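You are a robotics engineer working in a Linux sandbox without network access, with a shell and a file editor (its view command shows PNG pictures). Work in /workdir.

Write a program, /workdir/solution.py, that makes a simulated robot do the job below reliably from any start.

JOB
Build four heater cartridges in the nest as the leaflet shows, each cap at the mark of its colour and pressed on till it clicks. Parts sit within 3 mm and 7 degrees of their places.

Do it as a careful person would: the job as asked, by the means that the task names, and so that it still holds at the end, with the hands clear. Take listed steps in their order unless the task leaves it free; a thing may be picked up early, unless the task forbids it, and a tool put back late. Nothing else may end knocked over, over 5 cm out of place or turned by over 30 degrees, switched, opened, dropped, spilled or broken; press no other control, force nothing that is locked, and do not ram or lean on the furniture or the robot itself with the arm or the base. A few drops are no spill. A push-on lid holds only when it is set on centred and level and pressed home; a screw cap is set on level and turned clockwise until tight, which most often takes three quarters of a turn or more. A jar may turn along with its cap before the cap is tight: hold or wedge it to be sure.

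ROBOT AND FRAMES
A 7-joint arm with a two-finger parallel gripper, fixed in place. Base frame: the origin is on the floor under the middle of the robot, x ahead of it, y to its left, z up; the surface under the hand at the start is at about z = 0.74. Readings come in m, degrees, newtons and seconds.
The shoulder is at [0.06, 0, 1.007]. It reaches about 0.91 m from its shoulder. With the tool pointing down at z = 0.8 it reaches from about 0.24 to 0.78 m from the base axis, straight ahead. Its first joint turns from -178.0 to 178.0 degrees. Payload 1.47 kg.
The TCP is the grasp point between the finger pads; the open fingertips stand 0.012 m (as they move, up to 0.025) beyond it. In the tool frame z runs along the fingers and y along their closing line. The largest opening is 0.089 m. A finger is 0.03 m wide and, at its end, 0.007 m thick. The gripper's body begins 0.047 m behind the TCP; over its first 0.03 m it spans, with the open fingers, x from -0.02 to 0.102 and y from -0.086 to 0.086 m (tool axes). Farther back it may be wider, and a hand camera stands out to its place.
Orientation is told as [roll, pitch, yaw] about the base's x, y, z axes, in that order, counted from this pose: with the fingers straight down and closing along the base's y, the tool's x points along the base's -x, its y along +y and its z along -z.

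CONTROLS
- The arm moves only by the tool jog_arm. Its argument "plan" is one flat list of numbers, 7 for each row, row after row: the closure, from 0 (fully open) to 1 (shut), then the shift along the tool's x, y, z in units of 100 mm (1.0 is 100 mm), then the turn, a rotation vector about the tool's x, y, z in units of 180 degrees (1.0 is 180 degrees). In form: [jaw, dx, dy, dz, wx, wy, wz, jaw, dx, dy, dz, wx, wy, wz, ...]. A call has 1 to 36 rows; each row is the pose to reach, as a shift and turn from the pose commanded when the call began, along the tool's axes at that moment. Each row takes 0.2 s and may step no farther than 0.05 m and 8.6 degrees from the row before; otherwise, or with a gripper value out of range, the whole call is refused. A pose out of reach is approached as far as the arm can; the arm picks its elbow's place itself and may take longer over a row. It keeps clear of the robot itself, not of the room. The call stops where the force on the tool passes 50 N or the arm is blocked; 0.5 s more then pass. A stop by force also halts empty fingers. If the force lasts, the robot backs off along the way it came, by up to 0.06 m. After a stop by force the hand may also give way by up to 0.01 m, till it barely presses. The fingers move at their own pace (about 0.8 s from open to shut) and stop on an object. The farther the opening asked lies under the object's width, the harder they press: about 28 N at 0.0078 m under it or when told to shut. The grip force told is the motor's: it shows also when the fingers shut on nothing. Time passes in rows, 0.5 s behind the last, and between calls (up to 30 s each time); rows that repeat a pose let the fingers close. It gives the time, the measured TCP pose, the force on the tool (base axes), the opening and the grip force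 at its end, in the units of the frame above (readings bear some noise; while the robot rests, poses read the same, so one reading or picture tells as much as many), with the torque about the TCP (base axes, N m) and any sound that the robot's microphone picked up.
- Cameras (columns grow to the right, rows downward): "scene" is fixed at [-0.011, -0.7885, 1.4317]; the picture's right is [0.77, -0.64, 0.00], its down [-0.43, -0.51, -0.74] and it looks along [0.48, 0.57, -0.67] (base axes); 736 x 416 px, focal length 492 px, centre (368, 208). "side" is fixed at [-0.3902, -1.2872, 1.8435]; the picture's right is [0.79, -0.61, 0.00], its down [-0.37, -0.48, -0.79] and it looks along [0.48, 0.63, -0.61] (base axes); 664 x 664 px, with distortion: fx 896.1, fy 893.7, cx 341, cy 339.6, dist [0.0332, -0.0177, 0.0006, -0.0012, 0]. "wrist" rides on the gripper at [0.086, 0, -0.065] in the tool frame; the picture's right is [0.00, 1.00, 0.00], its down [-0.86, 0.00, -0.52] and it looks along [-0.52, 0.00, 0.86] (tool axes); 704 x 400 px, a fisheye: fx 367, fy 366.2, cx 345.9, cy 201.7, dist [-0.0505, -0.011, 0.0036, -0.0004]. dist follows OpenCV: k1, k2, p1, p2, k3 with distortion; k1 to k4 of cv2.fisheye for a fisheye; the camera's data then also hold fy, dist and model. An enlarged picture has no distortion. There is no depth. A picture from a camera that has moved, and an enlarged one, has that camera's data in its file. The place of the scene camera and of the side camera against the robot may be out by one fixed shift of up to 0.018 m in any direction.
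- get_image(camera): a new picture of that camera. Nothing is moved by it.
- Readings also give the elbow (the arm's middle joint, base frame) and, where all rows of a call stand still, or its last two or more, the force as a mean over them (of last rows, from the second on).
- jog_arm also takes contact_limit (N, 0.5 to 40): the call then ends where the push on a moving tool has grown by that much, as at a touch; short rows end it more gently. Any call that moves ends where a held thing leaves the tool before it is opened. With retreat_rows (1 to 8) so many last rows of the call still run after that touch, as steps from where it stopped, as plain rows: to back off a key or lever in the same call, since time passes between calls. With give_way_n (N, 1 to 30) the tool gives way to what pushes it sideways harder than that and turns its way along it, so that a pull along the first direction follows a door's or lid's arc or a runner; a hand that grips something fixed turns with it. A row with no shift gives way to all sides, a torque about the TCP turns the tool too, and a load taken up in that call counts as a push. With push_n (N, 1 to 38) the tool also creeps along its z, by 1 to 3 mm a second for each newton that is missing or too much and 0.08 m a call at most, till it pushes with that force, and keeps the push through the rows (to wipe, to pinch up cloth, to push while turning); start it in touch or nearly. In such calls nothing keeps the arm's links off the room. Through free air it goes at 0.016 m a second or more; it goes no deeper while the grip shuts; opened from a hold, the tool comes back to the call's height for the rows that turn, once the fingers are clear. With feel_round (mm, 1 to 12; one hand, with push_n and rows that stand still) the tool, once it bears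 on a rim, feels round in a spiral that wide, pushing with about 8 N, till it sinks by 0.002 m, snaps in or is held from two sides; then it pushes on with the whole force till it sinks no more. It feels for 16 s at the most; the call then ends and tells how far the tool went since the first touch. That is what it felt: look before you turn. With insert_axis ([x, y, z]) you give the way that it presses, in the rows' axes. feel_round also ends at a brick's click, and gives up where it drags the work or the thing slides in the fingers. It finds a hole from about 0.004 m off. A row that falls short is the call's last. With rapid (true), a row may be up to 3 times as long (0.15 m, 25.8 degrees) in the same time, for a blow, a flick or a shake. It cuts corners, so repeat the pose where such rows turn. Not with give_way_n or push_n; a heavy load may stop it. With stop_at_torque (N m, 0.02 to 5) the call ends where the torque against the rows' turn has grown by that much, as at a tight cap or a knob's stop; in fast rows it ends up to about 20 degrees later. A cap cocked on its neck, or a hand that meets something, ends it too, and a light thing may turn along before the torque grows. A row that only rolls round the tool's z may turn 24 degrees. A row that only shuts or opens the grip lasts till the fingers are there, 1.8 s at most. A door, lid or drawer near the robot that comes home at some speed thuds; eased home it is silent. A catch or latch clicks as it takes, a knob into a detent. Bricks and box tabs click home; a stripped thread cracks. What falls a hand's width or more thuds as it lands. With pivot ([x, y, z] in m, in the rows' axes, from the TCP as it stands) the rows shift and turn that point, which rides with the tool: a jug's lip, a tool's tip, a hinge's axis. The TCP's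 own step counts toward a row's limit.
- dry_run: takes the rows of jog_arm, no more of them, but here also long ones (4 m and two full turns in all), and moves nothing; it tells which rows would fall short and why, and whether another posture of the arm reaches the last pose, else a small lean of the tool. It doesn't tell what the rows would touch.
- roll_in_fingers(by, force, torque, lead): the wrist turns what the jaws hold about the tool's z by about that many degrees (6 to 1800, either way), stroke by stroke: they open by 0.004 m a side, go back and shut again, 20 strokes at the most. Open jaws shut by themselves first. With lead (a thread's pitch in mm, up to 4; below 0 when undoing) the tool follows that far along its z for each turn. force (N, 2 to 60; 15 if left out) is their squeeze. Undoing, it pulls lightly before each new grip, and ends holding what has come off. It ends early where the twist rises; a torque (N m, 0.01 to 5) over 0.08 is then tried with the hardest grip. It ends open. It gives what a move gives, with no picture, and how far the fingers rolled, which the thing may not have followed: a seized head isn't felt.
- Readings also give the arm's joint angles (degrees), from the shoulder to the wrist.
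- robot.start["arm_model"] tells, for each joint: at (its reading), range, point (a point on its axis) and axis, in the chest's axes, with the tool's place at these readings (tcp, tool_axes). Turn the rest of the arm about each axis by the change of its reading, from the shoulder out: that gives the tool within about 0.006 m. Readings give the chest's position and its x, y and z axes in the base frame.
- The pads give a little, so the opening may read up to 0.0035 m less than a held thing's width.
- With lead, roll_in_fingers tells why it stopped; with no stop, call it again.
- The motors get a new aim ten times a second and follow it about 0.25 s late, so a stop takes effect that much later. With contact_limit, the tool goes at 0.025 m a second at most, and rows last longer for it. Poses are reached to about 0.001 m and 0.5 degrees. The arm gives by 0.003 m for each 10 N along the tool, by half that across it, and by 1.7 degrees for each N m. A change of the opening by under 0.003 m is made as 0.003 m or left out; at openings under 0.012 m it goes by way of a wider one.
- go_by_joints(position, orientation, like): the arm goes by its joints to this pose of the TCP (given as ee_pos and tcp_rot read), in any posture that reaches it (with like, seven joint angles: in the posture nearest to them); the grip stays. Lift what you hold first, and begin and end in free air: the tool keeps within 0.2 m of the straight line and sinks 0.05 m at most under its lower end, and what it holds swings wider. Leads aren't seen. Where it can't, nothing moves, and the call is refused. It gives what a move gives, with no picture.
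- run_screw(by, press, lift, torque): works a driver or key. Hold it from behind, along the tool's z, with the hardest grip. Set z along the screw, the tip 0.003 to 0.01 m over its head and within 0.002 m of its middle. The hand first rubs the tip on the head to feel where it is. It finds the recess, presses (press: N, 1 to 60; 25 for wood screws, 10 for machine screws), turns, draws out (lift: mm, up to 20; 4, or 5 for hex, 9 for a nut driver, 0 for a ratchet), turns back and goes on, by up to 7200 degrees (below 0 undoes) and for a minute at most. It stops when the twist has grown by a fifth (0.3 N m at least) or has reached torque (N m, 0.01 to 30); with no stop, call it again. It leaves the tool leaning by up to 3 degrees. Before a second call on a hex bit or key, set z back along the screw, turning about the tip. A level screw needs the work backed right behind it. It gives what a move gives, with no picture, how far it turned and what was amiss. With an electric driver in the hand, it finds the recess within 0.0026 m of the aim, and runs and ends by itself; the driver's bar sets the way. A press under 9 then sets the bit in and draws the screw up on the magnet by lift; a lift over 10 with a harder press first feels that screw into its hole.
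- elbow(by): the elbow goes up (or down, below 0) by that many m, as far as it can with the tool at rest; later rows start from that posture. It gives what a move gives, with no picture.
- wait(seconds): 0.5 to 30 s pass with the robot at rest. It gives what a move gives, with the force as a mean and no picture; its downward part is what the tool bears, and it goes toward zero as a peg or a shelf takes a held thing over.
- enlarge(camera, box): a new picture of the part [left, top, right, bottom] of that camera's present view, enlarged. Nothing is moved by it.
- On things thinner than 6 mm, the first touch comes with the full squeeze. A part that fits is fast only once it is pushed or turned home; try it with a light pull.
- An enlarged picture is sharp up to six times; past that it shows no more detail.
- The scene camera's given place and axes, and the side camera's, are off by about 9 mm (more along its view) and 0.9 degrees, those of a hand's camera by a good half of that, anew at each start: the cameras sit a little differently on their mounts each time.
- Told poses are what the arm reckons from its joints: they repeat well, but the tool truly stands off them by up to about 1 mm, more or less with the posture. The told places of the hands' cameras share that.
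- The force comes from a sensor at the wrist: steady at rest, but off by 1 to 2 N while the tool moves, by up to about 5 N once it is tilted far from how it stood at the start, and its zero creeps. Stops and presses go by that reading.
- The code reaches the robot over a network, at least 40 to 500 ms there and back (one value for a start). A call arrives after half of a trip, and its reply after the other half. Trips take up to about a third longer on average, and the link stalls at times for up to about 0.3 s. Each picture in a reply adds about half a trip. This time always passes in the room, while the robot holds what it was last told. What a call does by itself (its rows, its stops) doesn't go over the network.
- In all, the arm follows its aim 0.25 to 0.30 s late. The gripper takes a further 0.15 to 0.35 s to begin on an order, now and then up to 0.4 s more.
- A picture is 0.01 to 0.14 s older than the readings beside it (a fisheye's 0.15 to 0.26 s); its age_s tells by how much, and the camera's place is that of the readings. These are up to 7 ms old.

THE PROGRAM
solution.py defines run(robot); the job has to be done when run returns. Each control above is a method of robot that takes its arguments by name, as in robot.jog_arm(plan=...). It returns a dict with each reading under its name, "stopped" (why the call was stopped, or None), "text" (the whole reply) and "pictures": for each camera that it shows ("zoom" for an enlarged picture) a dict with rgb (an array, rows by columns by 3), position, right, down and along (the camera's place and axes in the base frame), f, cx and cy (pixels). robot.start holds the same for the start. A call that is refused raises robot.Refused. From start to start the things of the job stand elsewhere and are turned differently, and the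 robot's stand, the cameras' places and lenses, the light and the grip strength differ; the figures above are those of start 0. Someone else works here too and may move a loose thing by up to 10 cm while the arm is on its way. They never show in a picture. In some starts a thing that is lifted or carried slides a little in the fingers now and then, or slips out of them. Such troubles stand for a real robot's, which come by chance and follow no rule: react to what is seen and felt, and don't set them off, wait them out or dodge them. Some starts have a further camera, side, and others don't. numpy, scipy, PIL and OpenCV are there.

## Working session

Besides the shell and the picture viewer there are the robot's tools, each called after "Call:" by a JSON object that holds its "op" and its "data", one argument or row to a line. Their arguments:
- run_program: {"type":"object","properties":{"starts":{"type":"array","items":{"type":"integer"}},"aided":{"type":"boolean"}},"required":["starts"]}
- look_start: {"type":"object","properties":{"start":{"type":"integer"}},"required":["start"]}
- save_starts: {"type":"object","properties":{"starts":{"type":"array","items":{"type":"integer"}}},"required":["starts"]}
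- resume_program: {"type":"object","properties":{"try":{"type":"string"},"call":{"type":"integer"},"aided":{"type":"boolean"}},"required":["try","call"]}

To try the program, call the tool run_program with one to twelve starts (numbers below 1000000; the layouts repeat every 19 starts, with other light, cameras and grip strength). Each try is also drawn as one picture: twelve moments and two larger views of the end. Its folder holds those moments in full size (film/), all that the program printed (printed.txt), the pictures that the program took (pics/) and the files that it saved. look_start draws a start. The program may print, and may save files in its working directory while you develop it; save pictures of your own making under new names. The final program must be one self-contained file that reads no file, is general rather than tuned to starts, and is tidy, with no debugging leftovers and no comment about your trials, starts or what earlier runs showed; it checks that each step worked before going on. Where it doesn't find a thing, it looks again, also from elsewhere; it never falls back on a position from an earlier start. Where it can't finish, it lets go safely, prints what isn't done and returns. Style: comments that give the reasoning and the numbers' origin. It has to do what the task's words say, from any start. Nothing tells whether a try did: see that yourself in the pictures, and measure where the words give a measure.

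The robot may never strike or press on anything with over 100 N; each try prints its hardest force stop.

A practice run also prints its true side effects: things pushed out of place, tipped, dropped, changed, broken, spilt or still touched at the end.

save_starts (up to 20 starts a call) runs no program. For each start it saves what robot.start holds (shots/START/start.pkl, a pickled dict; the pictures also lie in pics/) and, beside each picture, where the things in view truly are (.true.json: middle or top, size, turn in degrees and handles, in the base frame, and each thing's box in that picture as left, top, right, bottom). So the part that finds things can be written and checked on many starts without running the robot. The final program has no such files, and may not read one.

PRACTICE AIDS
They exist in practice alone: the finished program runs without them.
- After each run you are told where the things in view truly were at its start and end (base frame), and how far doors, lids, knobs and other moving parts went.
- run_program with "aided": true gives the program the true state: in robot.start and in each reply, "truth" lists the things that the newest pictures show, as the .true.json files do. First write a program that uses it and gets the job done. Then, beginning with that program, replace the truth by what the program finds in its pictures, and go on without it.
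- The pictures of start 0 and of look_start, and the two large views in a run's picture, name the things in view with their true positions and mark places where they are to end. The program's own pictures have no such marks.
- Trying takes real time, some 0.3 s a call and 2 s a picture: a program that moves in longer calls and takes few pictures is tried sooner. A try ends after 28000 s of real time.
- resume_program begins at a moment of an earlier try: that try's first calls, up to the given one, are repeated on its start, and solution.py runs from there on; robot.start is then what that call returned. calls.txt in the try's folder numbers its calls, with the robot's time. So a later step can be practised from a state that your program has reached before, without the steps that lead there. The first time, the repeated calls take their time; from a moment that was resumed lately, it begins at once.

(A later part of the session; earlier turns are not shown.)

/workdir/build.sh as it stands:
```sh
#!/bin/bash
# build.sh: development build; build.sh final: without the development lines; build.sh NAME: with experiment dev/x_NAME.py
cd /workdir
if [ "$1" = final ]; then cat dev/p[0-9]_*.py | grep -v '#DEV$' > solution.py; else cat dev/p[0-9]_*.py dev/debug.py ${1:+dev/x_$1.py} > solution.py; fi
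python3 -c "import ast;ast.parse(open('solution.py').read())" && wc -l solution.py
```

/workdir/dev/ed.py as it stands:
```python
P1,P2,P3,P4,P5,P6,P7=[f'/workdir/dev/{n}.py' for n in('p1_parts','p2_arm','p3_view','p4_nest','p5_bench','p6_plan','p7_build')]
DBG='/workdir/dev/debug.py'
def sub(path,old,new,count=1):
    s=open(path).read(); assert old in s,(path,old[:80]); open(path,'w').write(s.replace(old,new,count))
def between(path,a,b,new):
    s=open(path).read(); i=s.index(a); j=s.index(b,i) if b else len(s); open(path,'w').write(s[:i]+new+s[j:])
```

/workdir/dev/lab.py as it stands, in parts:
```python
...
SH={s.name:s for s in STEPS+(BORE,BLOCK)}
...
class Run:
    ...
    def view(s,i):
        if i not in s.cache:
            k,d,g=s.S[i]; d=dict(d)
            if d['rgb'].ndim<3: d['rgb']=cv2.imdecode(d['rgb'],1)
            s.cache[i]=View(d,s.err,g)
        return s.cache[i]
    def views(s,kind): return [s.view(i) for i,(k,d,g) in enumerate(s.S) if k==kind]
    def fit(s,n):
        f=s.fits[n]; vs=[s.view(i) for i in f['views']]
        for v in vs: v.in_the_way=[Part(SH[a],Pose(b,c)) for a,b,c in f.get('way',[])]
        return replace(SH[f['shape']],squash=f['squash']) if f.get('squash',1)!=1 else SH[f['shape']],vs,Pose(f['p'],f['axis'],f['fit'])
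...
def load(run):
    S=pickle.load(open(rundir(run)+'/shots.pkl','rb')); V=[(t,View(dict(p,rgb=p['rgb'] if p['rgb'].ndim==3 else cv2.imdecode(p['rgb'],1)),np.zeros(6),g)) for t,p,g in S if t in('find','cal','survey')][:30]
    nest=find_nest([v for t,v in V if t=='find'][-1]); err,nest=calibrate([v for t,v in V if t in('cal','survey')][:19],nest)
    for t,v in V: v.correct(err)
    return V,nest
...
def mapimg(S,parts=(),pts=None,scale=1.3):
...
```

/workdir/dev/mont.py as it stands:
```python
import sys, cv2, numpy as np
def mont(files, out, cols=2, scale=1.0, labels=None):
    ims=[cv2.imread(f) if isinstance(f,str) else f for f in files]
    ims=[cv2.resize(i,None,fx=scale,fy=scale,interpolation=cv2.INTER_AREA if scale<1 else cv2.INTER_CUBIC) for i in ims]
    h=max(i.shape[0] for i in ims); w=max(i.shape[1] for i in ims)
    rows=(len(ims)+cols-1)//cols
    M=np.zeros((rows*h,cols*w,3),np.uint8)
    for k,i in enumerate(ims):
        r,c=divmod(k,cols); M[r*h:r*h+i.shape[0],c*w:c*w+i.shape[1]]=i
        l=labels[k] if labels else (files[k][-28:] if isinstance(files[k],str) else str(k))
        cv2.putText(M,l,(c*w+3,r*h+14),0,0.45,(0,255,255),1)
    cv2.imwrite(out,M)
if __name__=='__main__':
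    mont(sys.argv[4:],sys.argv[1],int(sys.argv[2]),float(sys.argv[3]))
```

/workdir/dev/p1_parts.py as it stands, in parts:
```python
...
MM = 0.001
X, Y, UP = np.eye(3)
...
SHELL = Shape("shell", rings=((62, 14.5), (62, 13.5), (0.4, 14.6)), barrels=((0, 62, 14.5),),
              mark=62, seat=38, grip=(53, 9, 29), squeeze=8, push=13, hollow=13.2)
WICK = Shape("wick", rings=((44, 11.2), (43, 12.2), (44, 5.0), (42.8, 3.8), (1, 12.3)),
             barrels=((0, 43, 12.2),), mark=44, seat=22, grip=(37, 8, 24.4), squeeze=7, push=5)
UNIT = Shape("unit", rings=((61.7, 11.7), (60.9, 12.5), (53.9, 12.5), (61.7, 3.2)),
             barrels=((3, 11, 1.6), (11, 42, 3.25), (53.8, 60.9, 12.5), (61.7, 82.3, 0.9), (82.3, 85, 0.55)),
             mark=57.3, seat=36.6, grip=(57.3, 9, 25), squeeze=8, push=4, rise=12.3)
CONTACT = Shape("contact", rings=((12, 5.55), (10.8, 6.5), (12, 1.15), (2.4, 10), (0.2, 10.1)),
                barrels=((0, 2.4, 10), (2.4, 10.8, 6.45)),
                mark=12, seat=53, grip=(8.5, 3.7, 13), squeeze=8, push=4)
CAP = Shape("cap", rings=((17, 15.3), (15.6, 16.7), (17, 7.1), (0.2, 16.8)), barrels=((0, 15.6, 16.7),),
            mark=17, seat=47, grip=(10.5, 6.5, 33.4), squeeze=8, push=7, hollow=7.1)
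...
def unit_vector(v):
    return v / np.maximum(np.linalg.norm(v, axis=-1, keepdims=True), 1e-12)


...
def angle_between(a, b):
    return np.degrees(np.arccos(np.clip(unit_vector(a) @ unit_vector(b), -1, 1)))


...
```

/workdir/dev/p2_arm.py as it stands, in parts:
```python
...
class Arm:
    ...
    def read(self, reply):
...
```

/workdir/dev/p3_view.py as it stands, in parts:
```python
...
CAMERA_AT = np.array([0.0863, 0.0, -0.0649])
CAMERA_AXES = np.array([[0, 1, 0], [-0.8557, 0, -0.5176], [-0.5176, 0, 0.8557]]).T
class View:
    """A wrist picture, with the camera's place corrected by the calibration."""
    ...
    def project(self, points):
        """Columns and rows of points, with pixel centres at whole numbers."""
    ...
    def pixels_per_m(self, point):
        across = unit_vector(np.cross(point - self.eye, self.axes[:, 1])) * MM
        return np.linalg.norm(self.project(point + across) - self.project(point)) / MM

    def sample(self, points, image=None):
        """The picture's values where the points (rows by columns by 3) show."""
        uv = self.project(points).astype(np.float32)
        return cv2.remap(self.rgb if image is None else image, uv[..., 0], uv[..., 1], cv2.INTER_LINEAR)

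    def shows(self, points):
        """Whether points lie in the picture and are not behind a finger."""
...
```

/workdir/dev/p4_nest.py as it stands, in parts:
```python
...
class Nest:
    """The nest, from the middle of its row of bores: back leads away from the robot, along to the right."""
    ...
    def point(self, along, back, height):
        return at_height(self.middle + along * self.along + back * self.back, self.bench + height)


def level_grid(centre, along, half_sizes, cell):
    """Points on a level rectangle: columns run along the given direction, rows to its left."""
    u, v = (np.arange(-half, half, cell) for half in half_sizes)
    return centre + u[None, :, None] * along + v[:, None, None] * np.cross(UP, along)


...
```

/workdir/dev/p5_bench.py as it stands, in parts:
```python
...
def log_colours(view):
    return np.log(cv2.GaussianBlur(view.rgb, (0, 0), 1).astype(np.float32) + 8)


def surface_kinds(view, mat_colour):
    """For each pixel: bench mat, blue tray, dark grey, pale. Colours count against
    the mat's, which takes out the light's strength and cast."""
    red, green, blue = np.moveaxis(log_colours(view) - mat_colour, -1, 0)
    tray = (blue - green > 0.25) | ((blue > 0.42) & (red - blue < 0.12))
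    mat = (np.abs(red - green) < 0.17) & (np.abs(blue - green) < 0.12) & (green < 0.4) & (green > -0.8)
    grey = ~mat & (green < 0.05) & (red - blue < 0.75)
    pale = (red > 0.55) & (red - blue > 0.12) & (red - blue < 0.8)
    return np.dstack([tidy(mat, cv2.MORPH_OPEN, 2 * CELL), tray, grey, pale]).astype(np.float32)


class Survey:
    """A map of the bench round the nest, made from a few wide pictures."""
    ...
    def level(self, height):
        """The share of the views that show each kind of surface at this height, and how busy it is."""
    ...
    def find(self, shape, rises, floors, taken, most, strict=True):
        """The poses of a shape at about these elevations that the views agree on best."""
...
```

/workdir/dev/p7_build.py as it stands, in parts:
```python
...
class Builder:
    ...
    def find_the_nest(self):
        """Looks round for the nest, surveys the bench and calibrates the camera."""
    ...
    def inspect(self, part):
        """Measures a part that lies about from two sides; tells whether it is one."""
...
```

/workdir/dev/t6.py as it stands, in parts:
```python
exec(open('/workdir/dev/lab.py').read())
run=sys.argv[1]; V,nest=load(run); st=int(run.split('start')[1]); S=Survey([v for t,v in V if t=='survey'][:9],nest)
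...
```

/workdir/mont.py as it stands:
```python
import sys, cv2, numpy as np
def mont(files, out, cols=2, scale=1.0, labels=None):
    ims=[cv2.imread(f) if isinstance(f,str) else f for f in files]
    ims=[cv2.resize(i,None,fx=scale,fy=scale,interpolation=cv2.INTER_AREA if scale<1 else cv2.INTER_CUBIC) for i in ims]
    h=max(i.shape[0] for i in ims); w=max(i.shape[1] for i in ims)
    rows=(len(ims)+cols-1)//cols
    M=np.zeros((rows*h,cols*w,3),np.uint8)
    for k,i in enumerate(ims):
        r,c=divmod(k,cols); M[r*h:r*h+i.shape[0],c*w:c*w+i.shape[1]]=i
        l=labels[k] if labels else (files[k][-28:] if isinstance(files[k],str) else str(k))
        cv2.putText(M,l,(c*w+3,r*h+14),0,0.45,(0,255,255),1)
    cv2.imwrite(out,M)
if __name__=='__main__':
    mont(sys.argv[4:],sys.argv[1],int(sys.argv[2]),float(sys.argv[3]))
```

Call:
{"op": "run_program", "data": {
  "starts": [9,12,13,16],
  "aided": true
}}

```text
start 9: the program ran to its end; ended at 534 s after 351 calls; force stops 0; side effects: none; picture: runs/016_start9/film.png
truly, at the start (base frame, m): large shell middle [0.255, 0.524, 0.775], turned -40.0 degrees; large wick middle [0.206, 0.465, 0.766], turned -40.0 degrees; large unit middle [0.616, 0.391, 0.75], turned -126.0 degrees; brass contact middle [0.608, 0.018, 0.75], turned -42.0 degrees; large shell middle [0.299, 0.491, 0.775], turned -40.0 degrees; large wick middle [0.245, 0.427, 0.766], turned -40.0 degrees; large unit middle [0.854, 0.193, 0.75], turned 53.0 degrees; brass contact middle [0.644, -0.024, 0.75], turned -42.0 degrees; large shell middle [0.336, 0.451, 0.775], turned -40.0 degrees; large wick middle [0.285, 0.391, 0.766], turned -40.0 degrees; large unit middle [0.54, 0.113, 0.75], turned -83.0 degrees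; brass contact middle [0.687, -0.056, 0.75], turned -42.0 degrees; large shell middle [0.381, 0.421, 0.775], turned -40.0 degrees; large wick middle [0.331, 0.361, 0.766], turned -40.0 degrees; large unit middle [0.681, 0.293, 0.75], turned 18.0 degrees; brass contact middle [0.728, -0.092, 0.75], turned -42.0 degrees
truly, at the end (base frame, m): large shell middle [0.255, 0.524, 0.775], turned -40.0 degrees; large wick middle [0.339, 0.409, 0.766], turned -31.0 degrees; large unit middle [0.526, 0.458, 0.75], turned -131.0 degrees; brass contact middle [0.59, 0.167, 0.746], turned -176.0 degrees; large shell middle [0.447, 0.385, 0.775], turned -55.0 degrees; large wick middle [0.416, 0.351, 0.762], turned -175.0 degrees; large unit middle [0.822, 0.237, 0.75], turned -116.0 degrees; brass contact middle [0.65, 0.062, 0.75], turned -8.0 degrees; large shell middle [0.487, 0.43, 0.755], turned 177.0 degrees; large wick middle [0.375, 0.39, 0.756], turned -63.0 degrees; large unit middle [0.539, 0.115, 0.75], turned -82.0 degrees; brass contact middle [0.628, 0.129, 0.748], turned 75.0 degrees; large shell middle [0.358, 0.45, 0.759], turned -177.0 degrees; large wick middle [0.33, 0.362, 0.766], turned -41.0 degrees; large unit middle [0.681, 0.266, 0.75], turned -107.0 degrees; brass contact middle [0.728, -0.092, 0.75], turned -42.0 degrees
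All four cartridges are built. [393s cpu 43s 403 MB]

start 12: the program ran to its end; ended at 477 s after 343 calls; force stops 0; side effects: none; picture: runs/016_start12/film.png
truly, at the start (base frame, m): large shell middle [0.228, 0.552, 0.775], turned -42.0 degrees; large wick middle [0.177, 0.495, 0.766], turned -42.0 degrees; large unit middle [0.415, 0.194, 0.75], turned 87.0 degrees; brass contact middle [0.612, -0.036, 0.75], turned -40.0 degrees; large shell middle [0.27, 0.518, 0.775], turned -42.0 degrees; large wick middle [0.214, 0.456, 0.766], turned -42.0 degrees; large unit middle [0.637, 0.197, 0.75], turned 38.0 degrees; brass contact middle [0.649, -0.076, 0.75], turned -40.0 degrees; large shell middle [0.306, 0.477, 0.775], turned -42.0 degrees; large wick middle [0.253, 0.419, 0.766], turned -42.0 degrees; large unit middle [0.438, 0.089, 0.75], turned -57.0 degrees; brass contact middle [0.694, -0.107, 0.75], turned -40.0 degrees; large shell middle [0.35, 0.446, 0.775], turned -42.0 degrees; large wick middle [0.298, 0.387, 0.766], turned -42.0 degrees; large unit middle [0.568, 0.336, 0.75], turned -159.0 degrees; brass contact middle [0.736, -0.141, 0.75], turned -40.0 degrees
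truly, at the end (base frame, m): 
All four cartridges are built. [354s cpu 41s 413 MB]

start 13: the program ran to its end; ended at 447 s after 341 calls; force stops 0; side effects: none; picture: runs/016_start13/film.png
truly, at the start (base frame, m): large shell middle [0.433, 0.169, 0.775], turned -84.0 degrees; large wick middle [0.357, 0.161, 0.766], turned -84.0 degrees; large unit middle [0.586, -0.038, 0.75], turned -104.0 degrees; brass contact middle [0.321, -0.379, 0.75], turned -87.0 degrees; large shell middle [0.442, 0.116, 0.775], turned -84.0 degrees; large wick middle [0.358, 0.107, 0.766], turned -84.0 degrees; large unit middle [0.495, -0.449, 0.75], turned 31.0 degrees; brass contact middle [0.316, -0.434, 0.75], turned -87.0 degrees; large shell middle [0.44, 0.061, 0.775], turned -84.0 degrees; large wick middle [0.362, 0.053, 0.766], turned -84.0 degrees; large unit middle [0.551, -0.284, 0.75], turned -46.0 degrees; brass contact middle [0.324, -0.487, 0.75], turned -87.0 degrees; large shell middle [0.452, 0.008, 0.775], turned -84.0 degrees; large wick middle [0.375, 0.0, 0.766], turned -84.0 degrees; large unit middle [0.655, -0.506, 0.75], turned 85.0 degrees; brass contact middle [0.328, -0.541, 0.75], turned -87.0 degrees
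truly, at the end (base frame, m): large shell middle [0.433, 0.169, 0.775], turned -84.0 degrees; large wick middle [0.468, -0.025, 0.764], turned 70.0 degrees; large unit middle [0.587, -0.036, 0.75], turned -100.0 degrees; brass contact middle [0.343, -0.344, 0.75], turned -108.0 degrees; large shell middle [0.432, 0.003, 0.758], turned 110.0 degrees; large wick middle [0.377, 0.082, 0.766], turned -85.0 degrees; large unit middle [0.525, -0.321, 0.758], turned -14.0 degrees; brass contact middle [0.38, -0.279, 0.748], turned 16.0 degrees; large shell middle [0.487, 0.019, 0.758], turned 6.0 degrees; large wick middle [0.362, 0.053, 0.766], turned -84.0 degrees; large unit middle [0.551, -0.284, 0.75], turned -46.0 degrees; brass contact middle [0.324, -0.487, 0.75], turned -87.0 degrees; large shell middle [0.415, 0.046, 0.759], turned -161.0 degrees; large wick middle [0.375, 0.0, 0.766], turned -84.0 degrees; large unit middle [0.521, -0.382, 0.771], turned -15.0 degrees; brass contact middle [0.412, -0.3, 0.748], turned 2.0 degrees
All four cartridges are built. [349s cpu 38s 411 MB]

start 16: the program ran to its end; ended at 485 s after 343 calls; force stops 0; side effects: none; picture: runs/016_start16/film.png
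truly, at the start (base frame, m): large shell middle [0.205, 0.595, 0.775], turned -16.0 degrees; large wick middle [0.184, 0.521, 0.766], turned -16.0 degrees; large unit middle [0.555, 0.364, 0.75], turned -158.0 degrees; brass contact middle [0.595, 0.063, 0.75], turned -41.0 degrees; large shell middle [0.258, 0.583, 0.775], turned -16.0 degrees; large wick middle [0.235, 0.503, 0.766], turned -16.0 degrees; large unit middle [0.51, 0.165, 0.75], turned 122.0 degrees; brass contact middle [0.631, 0.023, 0.75], turned -41.0 degrees; large shell middle [0.308, 0.562, 0.775], turned -16.0 degrees; large wick middle [0.287, 0.486, 0.766], turned -16.0 degrees; large unit middle [0.824, 0.273, 0.75], turned -86.0 degrees; brass contact middle [0.675, -0.009, 0.75], turned -41.0 degrees; large shell middle [0.362, 0.553, 0.775], turned -16.0 degrees; large wick middle [0.341, 0.478, 0.766], turned -16.0 degrees; large unit middle [0.67, 0.298, 0.75], turned -159.0 degrees; brass contact middle [0.717, -0.043, 0.75], turned -41.0 degrees
truly, at the end (base frame, m): large shell middle [0.205, 0.595, 0.775], turned -16.0 degrees; large wick middle [0.184, 0.521, 0.766], turned -16.0 degrees; large unit middle [0.582, 0.414, 0.75], turned 168.0 degrees; brass contact middle [0.595, 0.063, 0.75], turned -41.0 degrees; large shell middle [0.352, 0.493, 0.759], turned 36.0 degrees; large wick middle [0.347, 0.438, 0.762], turned -169.0 degrees; large unit middle [0.427, 0.232, 0.75], turned 28.0 degrees; brass contact middle [0.521, 0.238, 0.748], turned 51.0 degrees; large shell middle [0.274, 0.54, 0.759], turned 105.0 degrees; large wick middle [0.277, 0.487, 0.766], turned -3.0 degrees; large unit middle [0.674, 0.27, 0.75], turned -101.0 degrees; brass contact middle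 [0.513, 0.306, 0.776], turned -14.0 degrees; large shell middle [0.355, 0.582, 0.759], turned 55.0 degrees; large wick middle [0.302, 0.503, 0.756], turned 55.0 degrees; large unit middle [0.675, 0.3, 0.75], turned -158.0 degrees; brass contact middle [0.716, -0.044, 0.75], turned -22.0 degrees
All four cartridges are built. [375s cpu 43s 399 MB]
```

```bash
cd /workdir && rm -f /tmp/a.png; cat > /tmp/t.py <<'E'
exec(open('dev/lab.py').read())
ims=[]
for st in (9,12,13,16):
    r=Run(f'016_start{st}')
    T={}
    for k,d,g in r.S[-24:]:
        if k=='truth':
            things=d if isinstance(d,list) else d.get('things',d)
            for t in things: T[(t['name'],tuple(t['centre']))]=t
    print(st,[(t['name'].split()[1],t['centre'][2],t.get('tilt')) for t in sorted(T.values(),key=lambda t:t['name'])])
    V,nest=load(f'016_start{st}')
    vs=r.views('survey')[-11:]
    S=Survey(vs,nest); ims.append(mapimg(S,scale=1.5))
mont(ims,'/tmp/a.png',2,1.0,['9','12','13','16'])
E
python3 /tmp/t.py 2>&1 | grep -v Warn
```

```text
9 [('contact', 0.746, 180), ('contact', 0.75, 180), ('contact', 0.748, 114), ('contact', 0.75, 0), ('shell', 0.775, 0), ('shell', 0.775, 46), ('shell', 0.755, 90), ('shell', 0.759, 90), ('unit', 0.75, 78), ('unit', 0.75, 78), ('unit', 0.75, 78), ('unit', 0.75, 78), ('wick', 0.766, 0), ('wick', 0.762, 180), ('wick', 0.756, 90), ('wick', 0.766, 0)]
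12 [('contact', 0.75, 0), ('contact', 0.75, 180), ('contact', 0.75, 0), ('contact', 0.75, 0), ('shell', 0.775, 0), ('shell', 0.775, 0), ('shell', 0.775, 0), ('shell', 0.775, 0), ('shell', 0.775, 0), ('unit', 0.75, 78), ('unit', 0.75, 78), ('unit', 0.75, 78), ('unit', 0.75, 78), ('wick', 0.756, 90), ('wick', 0.756, 90), ('wick', 0.766, 0), ('wick', 0.756, 90)]
13 [('contact', 0.75, 0), ('contact', 0.748, 111), ('contact', 0.75, 0), ('contact', 0.748, 109), ('shell', 0.775, 0), ('shell', 0.758, 90), ('shell', 0.758, 90), ('shell', 0.759, 90), ('unit', 0.75, 78), ('unit', 0.758, 113), ('unit', 0.75, 78), ('unit', 0.771, 45), ('wick', 0.764, 114), ('wick', 0.766, 0), ('wick', 0.766, 0), ('wick', 0.766, 0)]
16 [('contact', 0.75, 0), ('contact', 0.748, 108), ('contact', 0.776, 0), ('contact', 0.75, 0), ('shell', 0.775, 0), ('shell', 0.759, 90), ('shell', 0.759, 90), ('shell', 0.759, 90), ('unit', 0.75, 78), ('unit', 0.75, 78), ('unit', 0.75, 78), ('unit', 0.75, 78), ('wick', 0.766, 0), ('wick', 0.762, 73), ('wick', 0.766, 0), ('wick', 0.756, 90)]
```

View /tmp/a.png

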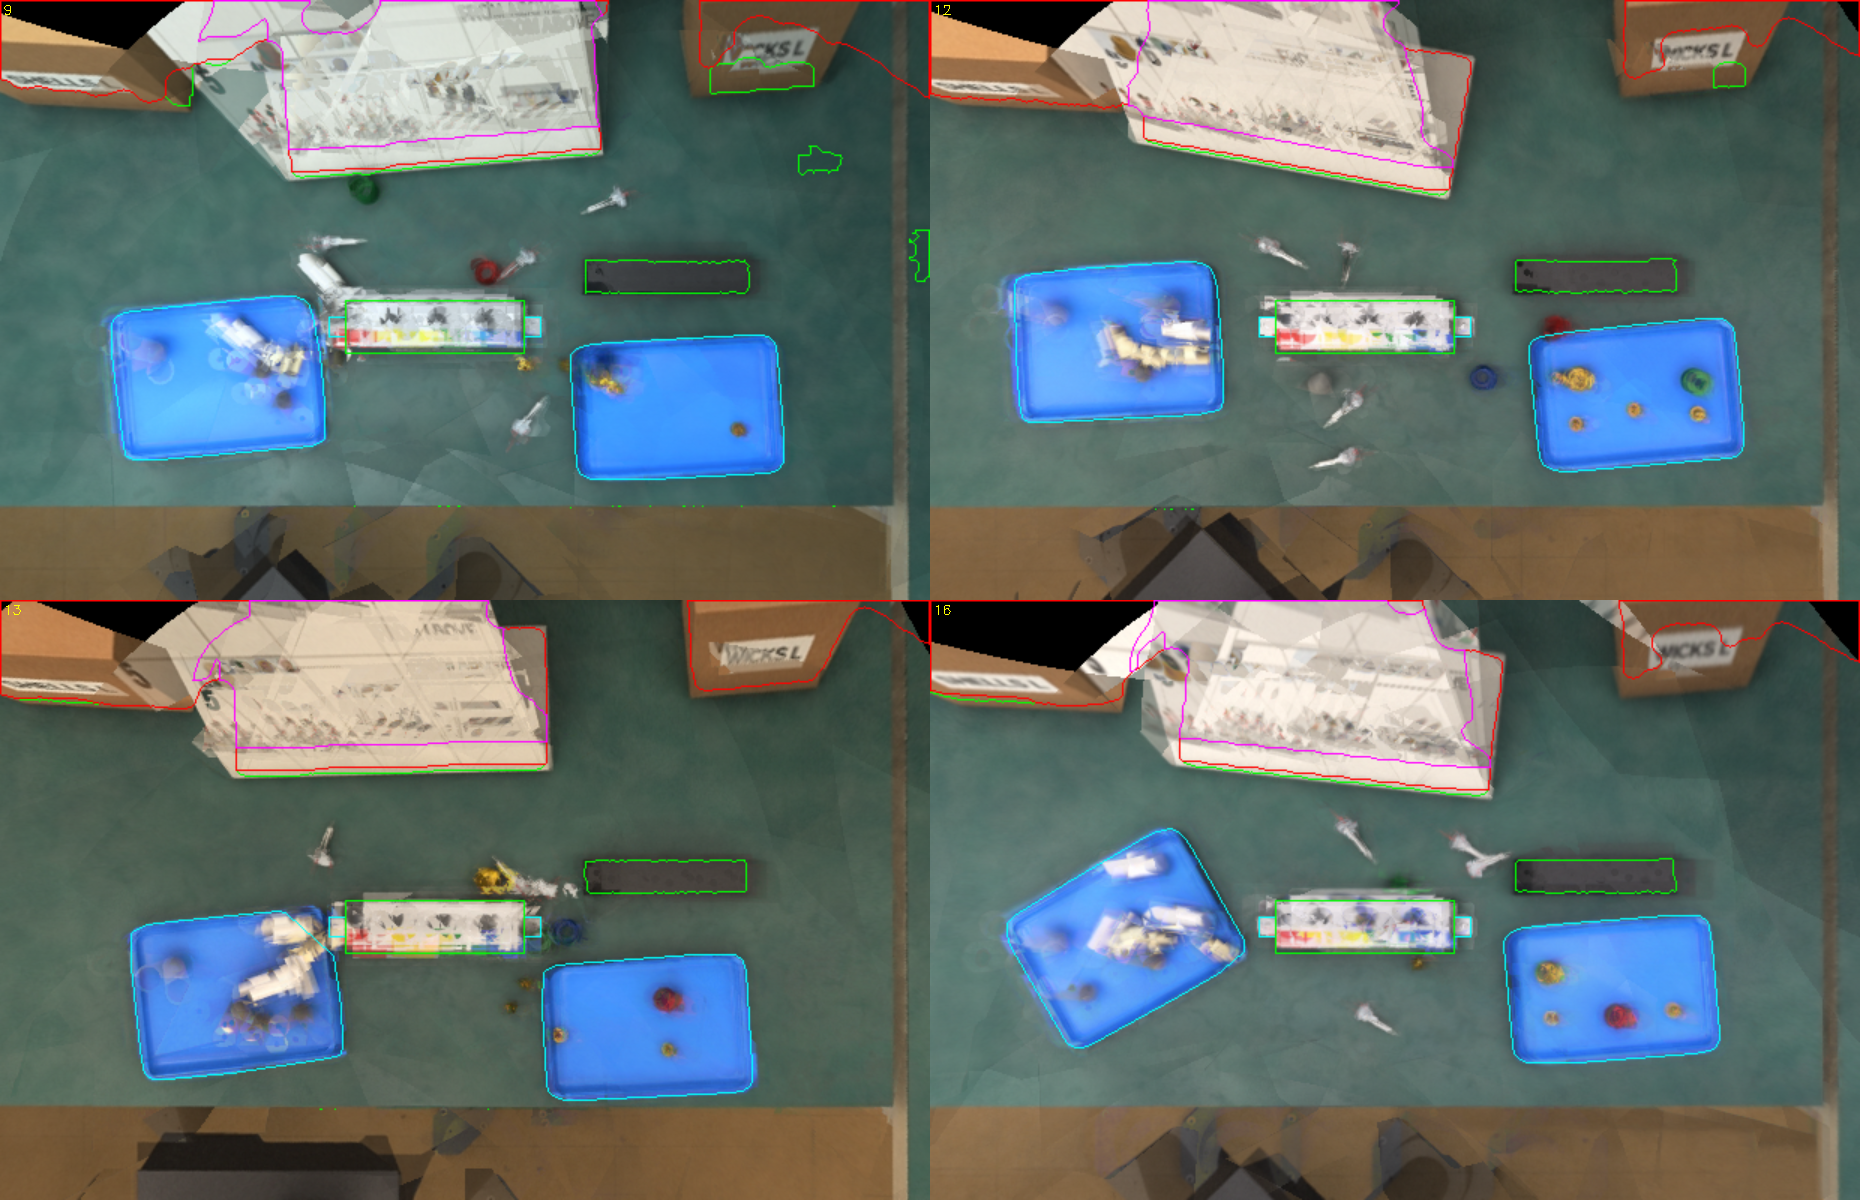

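```bash
cd /workdir && rm -f /tmp/a.png; cat > /tmp/t.py <<'E'
exec(open('dev/lab.py').read())
V,nest=load('016_start9'); r=Run('016_start9')
S=Survey(r.views('survey')[:11],nest)
mat,blue,grey,pale,busy=S.level(0)
im=np.dstack([mat,grey,pale])[::-1]
v=S.views[8]; L=S.layers[8]
near = level_grid(nest.point(0, 0, 0), nest.along, (0.15, 0.15), 5 * MM)
mc = np.median(np.vstack([view.sample(near, log_colours(view))[view.shows(near)] for view in S.views]), axis=0)
print(np.exp(mc)-8)
for a,b in((0.34,0.31),(0.36,0.31),(0.42,0.31),(0.42,0.35),(0.3,0.06),(0.5,0.2)):
    p=nest.point(a,b,0)[None,None]; print(a,b,v.sample(p)[0,0],v.sample(p,log_colours(v))[0,0]-mc,v.sample(p,L)[0,0])
mont([(im*255).astype(np.uint8),v.rgb[...,::-1].copy(),(L[...,[0,2,3]]*255).astype(np.uint8)],'/tmp/a.png',3,0.8,['map','v','k'])
E
python3 /tmp/t.py 2>&1 | grep -v Warn
```

```text
[ 83.8073 113.4053 109.    ]
0.34 0.31 [58 60 49] [-0.3156 -0.5525 -0.6879] [0.0586 0.     0.9414 0.     0.0483]
0.36 0.31 [80 66 46] [-0.0617 -0.5176 -0.7919] [0.     0.     1.     0.     0.0299]
0.42 0.31 [73 61 44] [-0.1594 -0.5748 -0.8109] [0.     0.     1.     0.     0.0054]
0.42 0.35 [143 149 144] [0.4237 0.1887 0.1883] [0.    0.    0.    0.    0.053]
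0.3 0.06 [57 62 64] [-0.33   -0.5561 -0.4855] [0.    0.    1.    0.    0.002]
0.5 0.2 [46 75 71] [-0.5284 -0.3788 -0.4031] [1.     0.     0.     0.     0.0001]
```

```bash
cd /workdir && cat > /tmp/mk.py <<'E'
exec(open('dev/lab.py').read())
# cache: calibrated first survey for every run
os.makedirs('/workdir/cache',exist_ok=True)
for d in sorted(glob.glob('runs/01[2-9]_*/shots.pkl')+glob.glob('runs/0[2-9]?_*/shots.pkl')):
    name=d.split('/')[1]; out=f'cache/{name}.pkl'
    if os.path.exists(out): continue
    try:
        V,nest=load(name); vs=[v for t,v in V if t=='survey'][:11]
        if len(vs)<11: continue
        err=np.r_[(vs[0].eye-vs[0].tool_p)@vs[0].tool_R-CAMERA_AT, Rotation.from_matrix(vs[0].tool_R.T@vs[0].axes@CAMERA_AXES.T).as_rotvec()]
        pickle.dump(([(v.picture,v.gap) for v in vs],err,(nest.middle,nest.back,list(nest.bores))),open(out,'wb'))
    except Exception as e: print(name,repr(e)[:80])
E
cp /tmp/mk.py dev/mkcache.py; cat >> dev/lab.py <<'E'
def cached(name):
    pics,err,n=pickle.load(open(glob.glob(f'/workdir/cache/{name}*')[0],'rb')); return [View(p,err,g) for p,g in pics],Nest(*n)
NAMES=[os.path.basename(f)[:-4] for f in sorted(glob.glob('/workdir/cache/*.pkl'))]
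E
python3 dev/mkcache.py; cat > /tmp/t.py <<'E'
exec(open('dev/lab.py').read())
for n in NAMES:
    vs,nest=cached(n)
    near = level_grid(nest.point(0, 0, 0), nest.along, (0.15, 0.15), 5 * MM)
    L=[log_colours(v) for v in vs]
    mc = np.median(np.vstack([view.sample(near, l)[view.shows(near)] for view,l in zip(vs,L)]), axis=0)
    out=[]
    for a,b,h in((0.3,0.06,0.03),(0.40,0.32,0),(0.55,0.15,0)):
        g=level_grid(nest.point(a,b,h),nest.along,(0.05,0.008),2*MM)
        c=np.vstack([v.sample(g,l)[v.shows(g)&(unit_vector(v.eye-g)[...,2]>0.6)] for v,l in zip(vs,L)])-mc
        out.append(np.median(np.c_[c[:,0]-c[:,1],c[:,2]-c[:,1],c[:,1]],0).round(2) if len(c) else None)
    print(n,(np.exp(mc)-8).round(),*out)
E
python3 /tmp/t.py
```

```text
014_start3 Trouble("the nest's marks show in too few pictures to calibrate the camera")
012_start0 [ 83. 104. 101.] [ 0.23  0.07 -0.37] [ 0.47 -0.28 -0.14] [-0.08 -0.01 -0.14]
012_start2 [ 87. 107.  99.] [ 0.23  0.08 -0.35] [ 0.46 -0.27 -0.29] [-0.05  0.02 -0.09]
014_start1 [74. 98. 95.] [ 0.23  0.07 -0.32] [ 0.46 -0.28 -0.27] [-0.05 -0.    0.03]
014_start4 [ 86. 109. 101.] [ 0.24  0.07 -0.35] [ 0.46 -0.27 -0.34] [-0.06  0.   -0.19]
014_start5 [ 84. 105.  98.] [ 0.22  0.06 -0.33] [ 0.46 -0.28 -0.19] [-0.07 -0.   -0.07]
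014_start6 [ 88. 110. 102.] [ 0.24  0.07 -0.52] [ 0.46 -0.27 -0.44] [-0.12 -0.02 -0.24]
014_start7 [ 89. 118. 115.] [ 0.23  0.07 -0.36] [ 0.46 -0.27 -0.21] [-0.06 -0.   -0.1 ]
015_start11 [ 91. 112. 104.] [ 0.23  0.07 -0.42] [ 0.46 -0.28 -0.28] [-0.07 -0.   -0.18]
015_start15 [ 88. 107.  95.] [ 0.24  0.07 -0.43] [ 0.47 -0.27 -0.16] [-0.09 -0.01 -0.15]
015_start17 [82. 95. 90.] [ 0.2   0.06 -0.48] [ 0.44 -0.29 -0.36] [-0.09 -0.02 -0.28]
015_start18 [ 85. 112. 105.] [ 0.25  0.07 -0.42] [ 0.48 -0.28 -0.38] [-0.06 -0.   -0.28]
015_start3 [ 91. 110. 102.] [ 0.24  0.07 -0.39] [ 0.46 -0.26 -0.24] [-0.04  0.01 -0.15]
015_start8 [82. 99. 90.] [ 0.25  0.07 -0.36] [ 0.49 -0.27 -0.06] [-0.04  0.   -0.07]
016_start12 [ 88. 107.  99.] [ 0.22  0.07 -0.39] [ 0.46 -0.29 -0.26] [-0.09 -0.01 -0.14]
016_start13 [77. 93. 81.] [ 0.24  0.06 -0.32] [ 0.5  -0.29 -0.05] [-0.06 -0.01 -0.04]
016_start16 [ 89. 109. 104.] [ 0.22  0.07 -0.46] [ 0.45 -0.28 -0.35] [-0.09 -0.01 -0.27]
016_start9 [ 84. 113. 109.] [ 0.24  0.07 -0.52] [ 0.46 -0.28 -0.36] [-0.13 -0.02 -0.28]
```

```bash
cd /workdir && python3 - <<'E'
exec(open('dev/ed.py').read())
sub(P5,"mat = (np.abs(red - green) < 0.17) & (np.abs(blue - green) < 0.12) & (green < 0.4) & (green > -0.8)","mat = (np.abs(red - green + 0.06) < 0.22) & (np.abs(blue - green) < 0.12) & (green < 0.4) & (green > -0.8)")
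sub(P5,"(red - blue < 0.75)\n    pale","(red - blue < 0.45)\n    pale")
E
cat > dev/odd_eval.py <<'E'
exec(open('/workdir/dev/lab.py').read())
def scatter_sets(name):
    r=Run(name); V,nest=load(name); marks=[i for i,(k,d,g) in enumerate(r.S) if k=='mark']
    for i in marks:
        idx=[j for j in range(i,len(r.S)) if r.S[j][0]=='survey'][:11]
        T={}
        for k,d,g in r.S[i:idx[-1]+1]:
            if k=='truth':
                for t in (d if isinstance(d,list) else d['things']): T[(t['name'],tuple(np.round(t['centre'],2)))]=t
        yield SH[r.S[i][1]],[r.view(j) for j in idx],nest,list(T.values())
        r.cache={}
def centre(part):
    L={'shell':62,'wick':44,'unit':85.3,'contact':12,'cap':17}[part.shape.name]
    return part.pose.p+(L/2*MM-part.shape.below)*part.pose.axis
def report(found,T,shape):
    ts=[t for t in T if shape.name in t['name']]; out=[]; hit=set()
    for p in found:
        d=[np.linalg.norm(centre(p)-t['centre']) for t in ts]; j=int(np.argmin(d)) if d else None
        tilt=angle_between(p.pose.axis,UP)
        if d and d[j]<0.014: hit.add(j); out.append(f"{p.pose.fit:.2f}[{tilt:.0f}/{ts[j]['tilt']} {d[j]*1e3:.0f}mm]")
        else: out.append(f"{p.pose.fit:.2f}x{tilt:.0f}{p.colour[:1]}")
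    return ' '.join(out[:9])+'  MISSED '+str([(t['tilt'],t['centre'][2]) for j,t in enumerate(ts) if j not in hit])
E
cat > /tmp/t.py <<'E'
exec(open('dev/odd_eval.py').read())
for name in sys.argv[1:]:
    for shape,vs,nest,T in scatter_sets(name):
        t=time.time(); S=Survey(vs,nest)
        rises = (-90, -20, 0, 20, 40, 60, 90) if shape is UNIT else (-90, -20, 0, 90)
        f=S.find(shape,rises,[2*MM],[],40,False)
        print(name[-2:],shape.name,f'{time.time()-t:.0f}s',report(f,T,shape),flush=True)
E
(python3 /tmp/t.py 016_start9 016_start12 > /tmp/o1 2>&1 & python3 /tmp/t.py 016_start13 016_start16 > /tmp/o2 2>&1; wait); cat /tmp/o1 /tmp/o2
```

```text
t9 unit 40s 0.64x0 0.59x0 0.56[79/78 3mm] 0.55x0 0.53x0 0.46x27  MISSED [(78, 0.75), (78, 0.75), (78, 0.75)]
t9 contact 12s 0.83[180/180 1mm] 0.60[0/0 3mm] 0.41x112 0.35[180/114 4mm] 0.30x85 0.30x95  MISSED [(180, 0.75)]
t9 wick 13s 0.69[0/0 3mm] 0.67[0/0 0mm] 0.57[0/180 2mm] 0.49[88/90 1mm] 0.45x106 0.41x114 0.38x90 0.37x95  MISSED []
t9 shell 14s 0.70[0/0 1mm] 0.66[90/90 2mm] 0.54[91/90 3mm] 0.53x106 0.32x97 0.27x93 0.27x0  MISSED [(46, 0.775)]
t9 cap 16s 0.75x180r 0.70x180g 0.46x108b 0.45x90y 0.41x96b 0.40x113g 0.31x99b  MISSED []
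12 cap 16s 0.77x180b 0.73x0g 0.70x127r 0.62x0y 0.39x88g 0.29x80y 0.28x107b 0.26x105r  MISSED []
12 wick 16s 0.66[0/0 3mm] 0.61[88/90 3mm] 0.60[90/90 4mm] 0.59[100/90 2mm] 0.43x92 0.36x115  MISSED []
12 unit 35s 0.59[80/78 2mm] 0.57[80/78 3mm] 0.57x0 0.56[80/78 2mm] 0.54x0 0.54x0 0.53x16 0.45[79/78 2mm] 0.30x72  MISSED []
12 contact 11s 0.66[0/0 2mm] 0.64[0/0 1mm] 0.59[0/0 2mm] 0.58x180 0.45x73 0.28x89  MISSED [(180, 0.75)]
12 shell 13s 0.73x180 0.70x0 0.70x0  MISSED []
13 shell 17s 0.71[0/0 5mm] 0.67[92/90 3mm] 0.59[99/90 2mm] 0.56[90/90 3mm] 0.36x93 0.36x0  MISSED []
13 cap 15s 0.78x180b 0.70x0y 0.45x83g 0.45x0g 0.38x128r 0.36x93b 0.36x96b 0.31x90y  MISSED []
13 unit 34s 0.60[46/45 3mm] 0.58x0 0.46[81/78 2mm] 0.46[78/78 2mm] 0.40x49 0.31x92 0.30x27 0.30x94  MISSED [(113, 0.758)]
13 wick 12s 0.70[0/0 3mm] 0.70[0/0 2mm] 0.65[0/0 1mm] 0.46x108 0.42x180 0.41x125 0.37x180  MISSED [(114, 0.764)]
13 contact 12s 0.68x180 0.56[142/0 5mm] 0.56[0/0 2mm] 0.49x180 0.47x180 0.38x112 0.35x87 0.33x139 0.29x91  MISSED [(111, 0.748), (109, 0.748)]
16 unit 38s 0.55x0 0.55x0 0.54x0 0.51[80/78 2mm] 0.49[78/78 1mm] 0.48x0 0.46[87/78 3mm] 0.37x76 0.34x96  MISSED [(78, 0.75)]
16 shell 15s 0.67[91/90 1mm] 0.57[93/90 1mm] 0.56[0/0 3mm] 0.55[0/0 1mm] 0.35x0  MISSED []
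16 contact 12s 0.63[0/0 1mm] 0.56[0/0 1mm] 0.36x140 0.36x89 0.34x102 0.28x99  MISSED [(108, 0.748), (0, 0.776)]
16 wick 13s 0.64[0/0 2mm] 0.63[0/0 2mm] 0.57[112/73 2mm] 0.54[92/90 2mm] 0.51x107 0.47x107 0.45x104 0.43x100 0.39x96  MISSED []
16 cap 12s 0.69x0r 0.63x0y 0.43x93g 0.39x107b 0.38x108y 0.30x112b  MISSED []
```

```bash
cd /workdir && tail -1 runs/016_start9/calls.txt | cut -c1-200; cat > dev/x_closeups.py <<'E'

def _build(self):
    self.find_the_nest()
    known = []
    for shape in (CAP, SHELL, WICK, CONTACT):
        for part in self.survey.find(shape, (-90, -20, 0, 90), [2 * MM], [], 40, False)[:4]:
            if part.pose.fit > 0.34: self.inspect(part)
Builder.build = _build
E
./build.sh closeups
```

```text
351 533.5 s jog_arm
1599 solution.py
```

Call:
{"op": "resume_program", "data": {
  "try": "016_start9",
  "call": 351,
  "aided": true
}}

```text
start 9: the program ran to its end; ended at 534 s after 0 calls; force stops 0; side effects: none; picture: runs/017_start9/film.png
truly, at the start (base frame, m): large shell middle [0.255, 0.524, 0.775], turned -40.0 degrees; large wick middle [0.206, 0.465, 0.766], turned -40.0 degrees; large unit middle [0.616, 0.391, 0.75], turned -126.0 degrees; brass contact middle [0.608, 0.018, 0.75], turned -42.0 degrees; large shell middle [0.299, 0.491, 0.775], turned -40.0 degrees; large wick middle [0.245, 0.427, 0.766], turned -40.0 degrees; large unit middle [0.854, 0.193, 0.75], turned 53.0 degrees; brass contact middle [0.644, -0.024, 0.75], turned -42.0 degrees; large shell middle [0.336, 0.451, 0.775], turned -40.0 degrees; large wick middle [0.285, 0.391, 0.766], turned -40.0 degrees; large unit middle [0.54, 0.113, 0.75], turned -83.0 degrees; brass contact middle [0.687, -0.056, 0.75], turned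 -42.0 degrees; large shell middle [0.381, 0.421, 0.775], turned -40.0 degrees; large wick middle [0.331, 0.361, 0.766], turned -40.0 degrees; large unit middle [0.681, 0.293, 0.75], turned 18.0 degrees; brass contact middle [0.728, -0.092, 0.75], turned -42.0 degrees
truly, at the end (base frame, m): large shell middle [0.255, 0.524, 0.775], turned -40.0 degrees; large wick middle [0.339, 0.409, 0.766], turned -31.0 degrees; large unit middle [0.526, 0.458, 0.75], turned -131.0 degrees; brass contact middle [0.59, 0.167, 0.746], turned -176.0 degrees; large shell middle [0.447, 0.385, 0.775], turned -55.0 degrees; large wick middle [0.416, 0.351, 0.762], turned -175.0 degrees; large unit middle [0.822, 0.237, 0.75], turned -116.0 degrees; brass contact middle [0.65, 0.062, 0.75], turned -8.0 degrees; large shell middle [0.487, 0.43, 0.755], turned 177.0 degrees; large wick middle [0.375, 0.39, 0.756], turned -63.0 degrees; large unit middle [0.539, 0.115, 0.75], turned -82.0 degrees; brass contact middle [0.628, 0.129, 0.748], turned 75.0 degrees; large shell middle [0.358, 0.45, 0.759], turned -177.0 degrees; large wick middle [0.33, 0.362, 0.766], turned -41.0 degrees; large unit middle [0.681, 0.266, 0.75], turned -107.0 degrees; brass contact middle [0.728, -0.092, 0.75], turned -42.0 degrees
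 [0s cpu 0s 94 MB]
Traceback (most recent call last):
  File "solution.py", line 1583, in run
    with contextlib.redirect_stdout(log): _run(_Spy(robot))
                                          ~~~~^^^^^^^^^^^^^
  File "solution.py", line 1514, in run
    builder = Builder(robot)
  File "solution.py", line 1078, in __init__
    self.eyes = Eyes(robot, self.arm)
                ~~~~^^^^^^^^^^^^^^^^^
  File "solution.py", line 1043, in __init__
    self.lens = robot.start["pictures"]["wrist"]
                ~~~~~~~~~~~~~~~~~~~~~~~^^^^^^^^^
KeyError: 'wrist'
```

```bash
cd /workdir && python3 - <<'E'
exec(open('dev/ed.py').read())
sub(P7,'self.lens = robot.start["pictures"]["wrist"]','self.lens = robot.get_image(camera="wrist")["pictures"]["wrist"]')
E
./build.sh closeups
```

```text
1599 solution.py
```

Call:
{"op": "resume_program", "data": {
  "try": "016_start9",
  "call": 351,
  "aided": true
}}

```text
start 9: the program ran to its end; ended at 774 s after 120 calls; force stops 0; side effects: none; picture: runs/018_start9/film.png
truly, at the start (base frame, m): large shell middle [0.255, 0.524, 0.775], turned -40.0 degrees; large wick middle [0.206, 0.465, 0.766], turned -40.0 degrees; large unit middle [0.616, 0.391, 0.75], turned -126.0 degrees; brass contact middle [0.608, 0.018, 0.75], turned -42.0 degrees; large shell middle [0.299, 0.491, 0.775], turned -40.0 degrees; large wick middle [0.245, 0.427, 0.766], turned -40.0 degrees; large unit middle [0.854, 0.193, 0.75], turned 53.0 degrees; brass contact middle [0.644, -0.024, 0.75], turned -42.0 degrees; large shell middle [0.336, 0.451, 0.775], turned -40.0 degrees; large wick middle [0.285, 0.391, 0.766], turned -40.0 degrees; large unit middle [0.54, 0.113, 0.75], turned -83.0 degrees; brass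 contact middle [0.687, -0.056, 0.75], turned -42.0 degrees; large shell middle [0.381, 0.421, 0.775], turned -40.0 degrees; large wick middle [0.331, 0.361, 0.766], turned -40.0 degrees; large unit middle [0.681, 0.293, 0.75], turned 18.0 degrees; brass contact middle [0.728, -0.092, 0.75], turned -42.0 degrees
truly, at the end (base frame, m): large shell middle [0.255, 0.524, 0.775], turned -40.0 degrees; large wick middle [0.339, 0.409, 0.766], turned -31.0 degrees; large unit middle [0.526, 0.458, 0.75], turned -131.0 degrees; brass contact middle [0.59, 0.167, 0.746], turned -176.0 degrees; large shell middle [0.447, 0.385, 0.775], turned -55.0 degrees; large wick middle [0.416, 0.351, 0.762], turned -175.0 degrees; large unit middle [0.822, 0.237, 0.75], turned -116.0 degrees; brass contact middle [0.65, 0.062, 0.75], turned -8.0 degrees; large shell middle [0.487, 0.43, 0.755], turned 177.0 degrees; large wick middle [0.375, 0.39, 0.756], turned -63.0 degrees; large unit middle [0.539, 0.115, 0.75], turned -82.0 degrees; brass contact middle [0.628, 0.129, 0.748], turned 75.0 degrees; large shell middle [0.358, 0.45, 0.759], turned -177.0 degrees; large wick middle [0.33, 0.362, 0.766], turned -41.0 degrees; large unit middle [0.681, 0.266, 0.75], turned -107.0 degrees; brass contact middle [0.728, -0.092, 0.75], turned -42.0 degrees
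All four cartridges are built. [239s cpu 94s 420 MB]
```

```bash
cd /workdir && cut -c1-150 runs/018_start9/log.txt; rm -f /tmp/a.png; cat > /tmp/t.py <<'E'
exec(open('dev/lab.py').read())
r=Run('018_start9'); ims=[];lab=[]
for n in r.fits:
    sh,vs,pose=r.fit(n)
    if angle_between(pose.axis,UP)>10:
        for v in vs:
            c=v.project(pose.p-pose.axis*sh.below/2).astype(int); h=int(v.pixels_per_m(pose.p)*max(sh.below*.7,0.024))
            im=cv2.getRectSubPix(v.rgb[...,::-1].copy(),(2*h,2*h),(float(c[0]),float(c[1]))); ims.append(cv2.resize(im,(300,300),interpolation=cv2.INTER_CUBIC)); lab.append(f'{n} {sh.name} {angle_between(pose.axis,UP):.0f} {pose.fit:.2f}')
mont(ims,'/tmp/a.png',6,1.0,lab)
E
python3 /tmp/t.py
```

```text
stock [('shell', [0.67]), ('wick', [0.7, 0.67, 0.6]), ('unit', [0.53, 0.52, 0.51, 0.46]), ('contact', [0.59]), ('cap', [0.63, 0.57])] 15s nest [0.5463
  #1 t621 inspect cap fit 0.90 p [0.6394 0.29   0.7411] off-vertical 179.9 
  #2 t629 inspect cap fit 0.92 p [0.6041 0.4779 0.7407] off-vertical 179.9 
  #3 t634 inspect cap fit 0.68 p [0.6689 0.1066 0.7666] off-vertical 67.3 
  #4 t642 inspect cap fit 0.24 p [0.8492 0.1124 0.7604] off-vertical 116.5 
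  #5 t666 inspect shell fit 0.76 p [0.2555 0.5241 0.8068] off-vertical 0.4 
  #6 t674 inspect shell fit 0.72 p [0.3562 0.482  0.759 ] off-vertical 89.9 
  #7 t679 inspect shell fit 0.64 p [0.4856 0.3999 0.7544] off-vertical 90.6 
  #8 t686 inspect shell fit 0.16 p [0.2305 0.259  0.7298] off-vertical 83.3 
  #9 t706 inspect wick fit 0.91 p [0.3291 0.362  0.7887] off-vertical 0.1 
  #10 t716 inspect wick fit 0.92 p [0.3385 0.4095 0.7892] off-vertical 0.0 
  #11 t721 inspect wick fit 0.76 p [0.4152 0.3511 0.7402] off-vertical 180.0 
  #12 t728 inspect wick fit 0.60 p [0.3945 0.4006 0.7561] off-vertical 89.8 
  #13 t746 inspect contact fit 0.52 p [0.5884 0.1649 0.7405] off-vertical 164.4 
  #14 t753 inspect contact fit 0.85 p [ 0.7279 -0.091   0.7565] off-vertical 0.6 
  #15 t761 inspect contact fit 0.38 p [0.64   0.2899 0.7228] off-vertical 165.9 
  #16 t769 inspect contact fit 0.45 p [0.6026 0.4762 0.7349] off-vertical 176.6 
All four cartridges are built.
```

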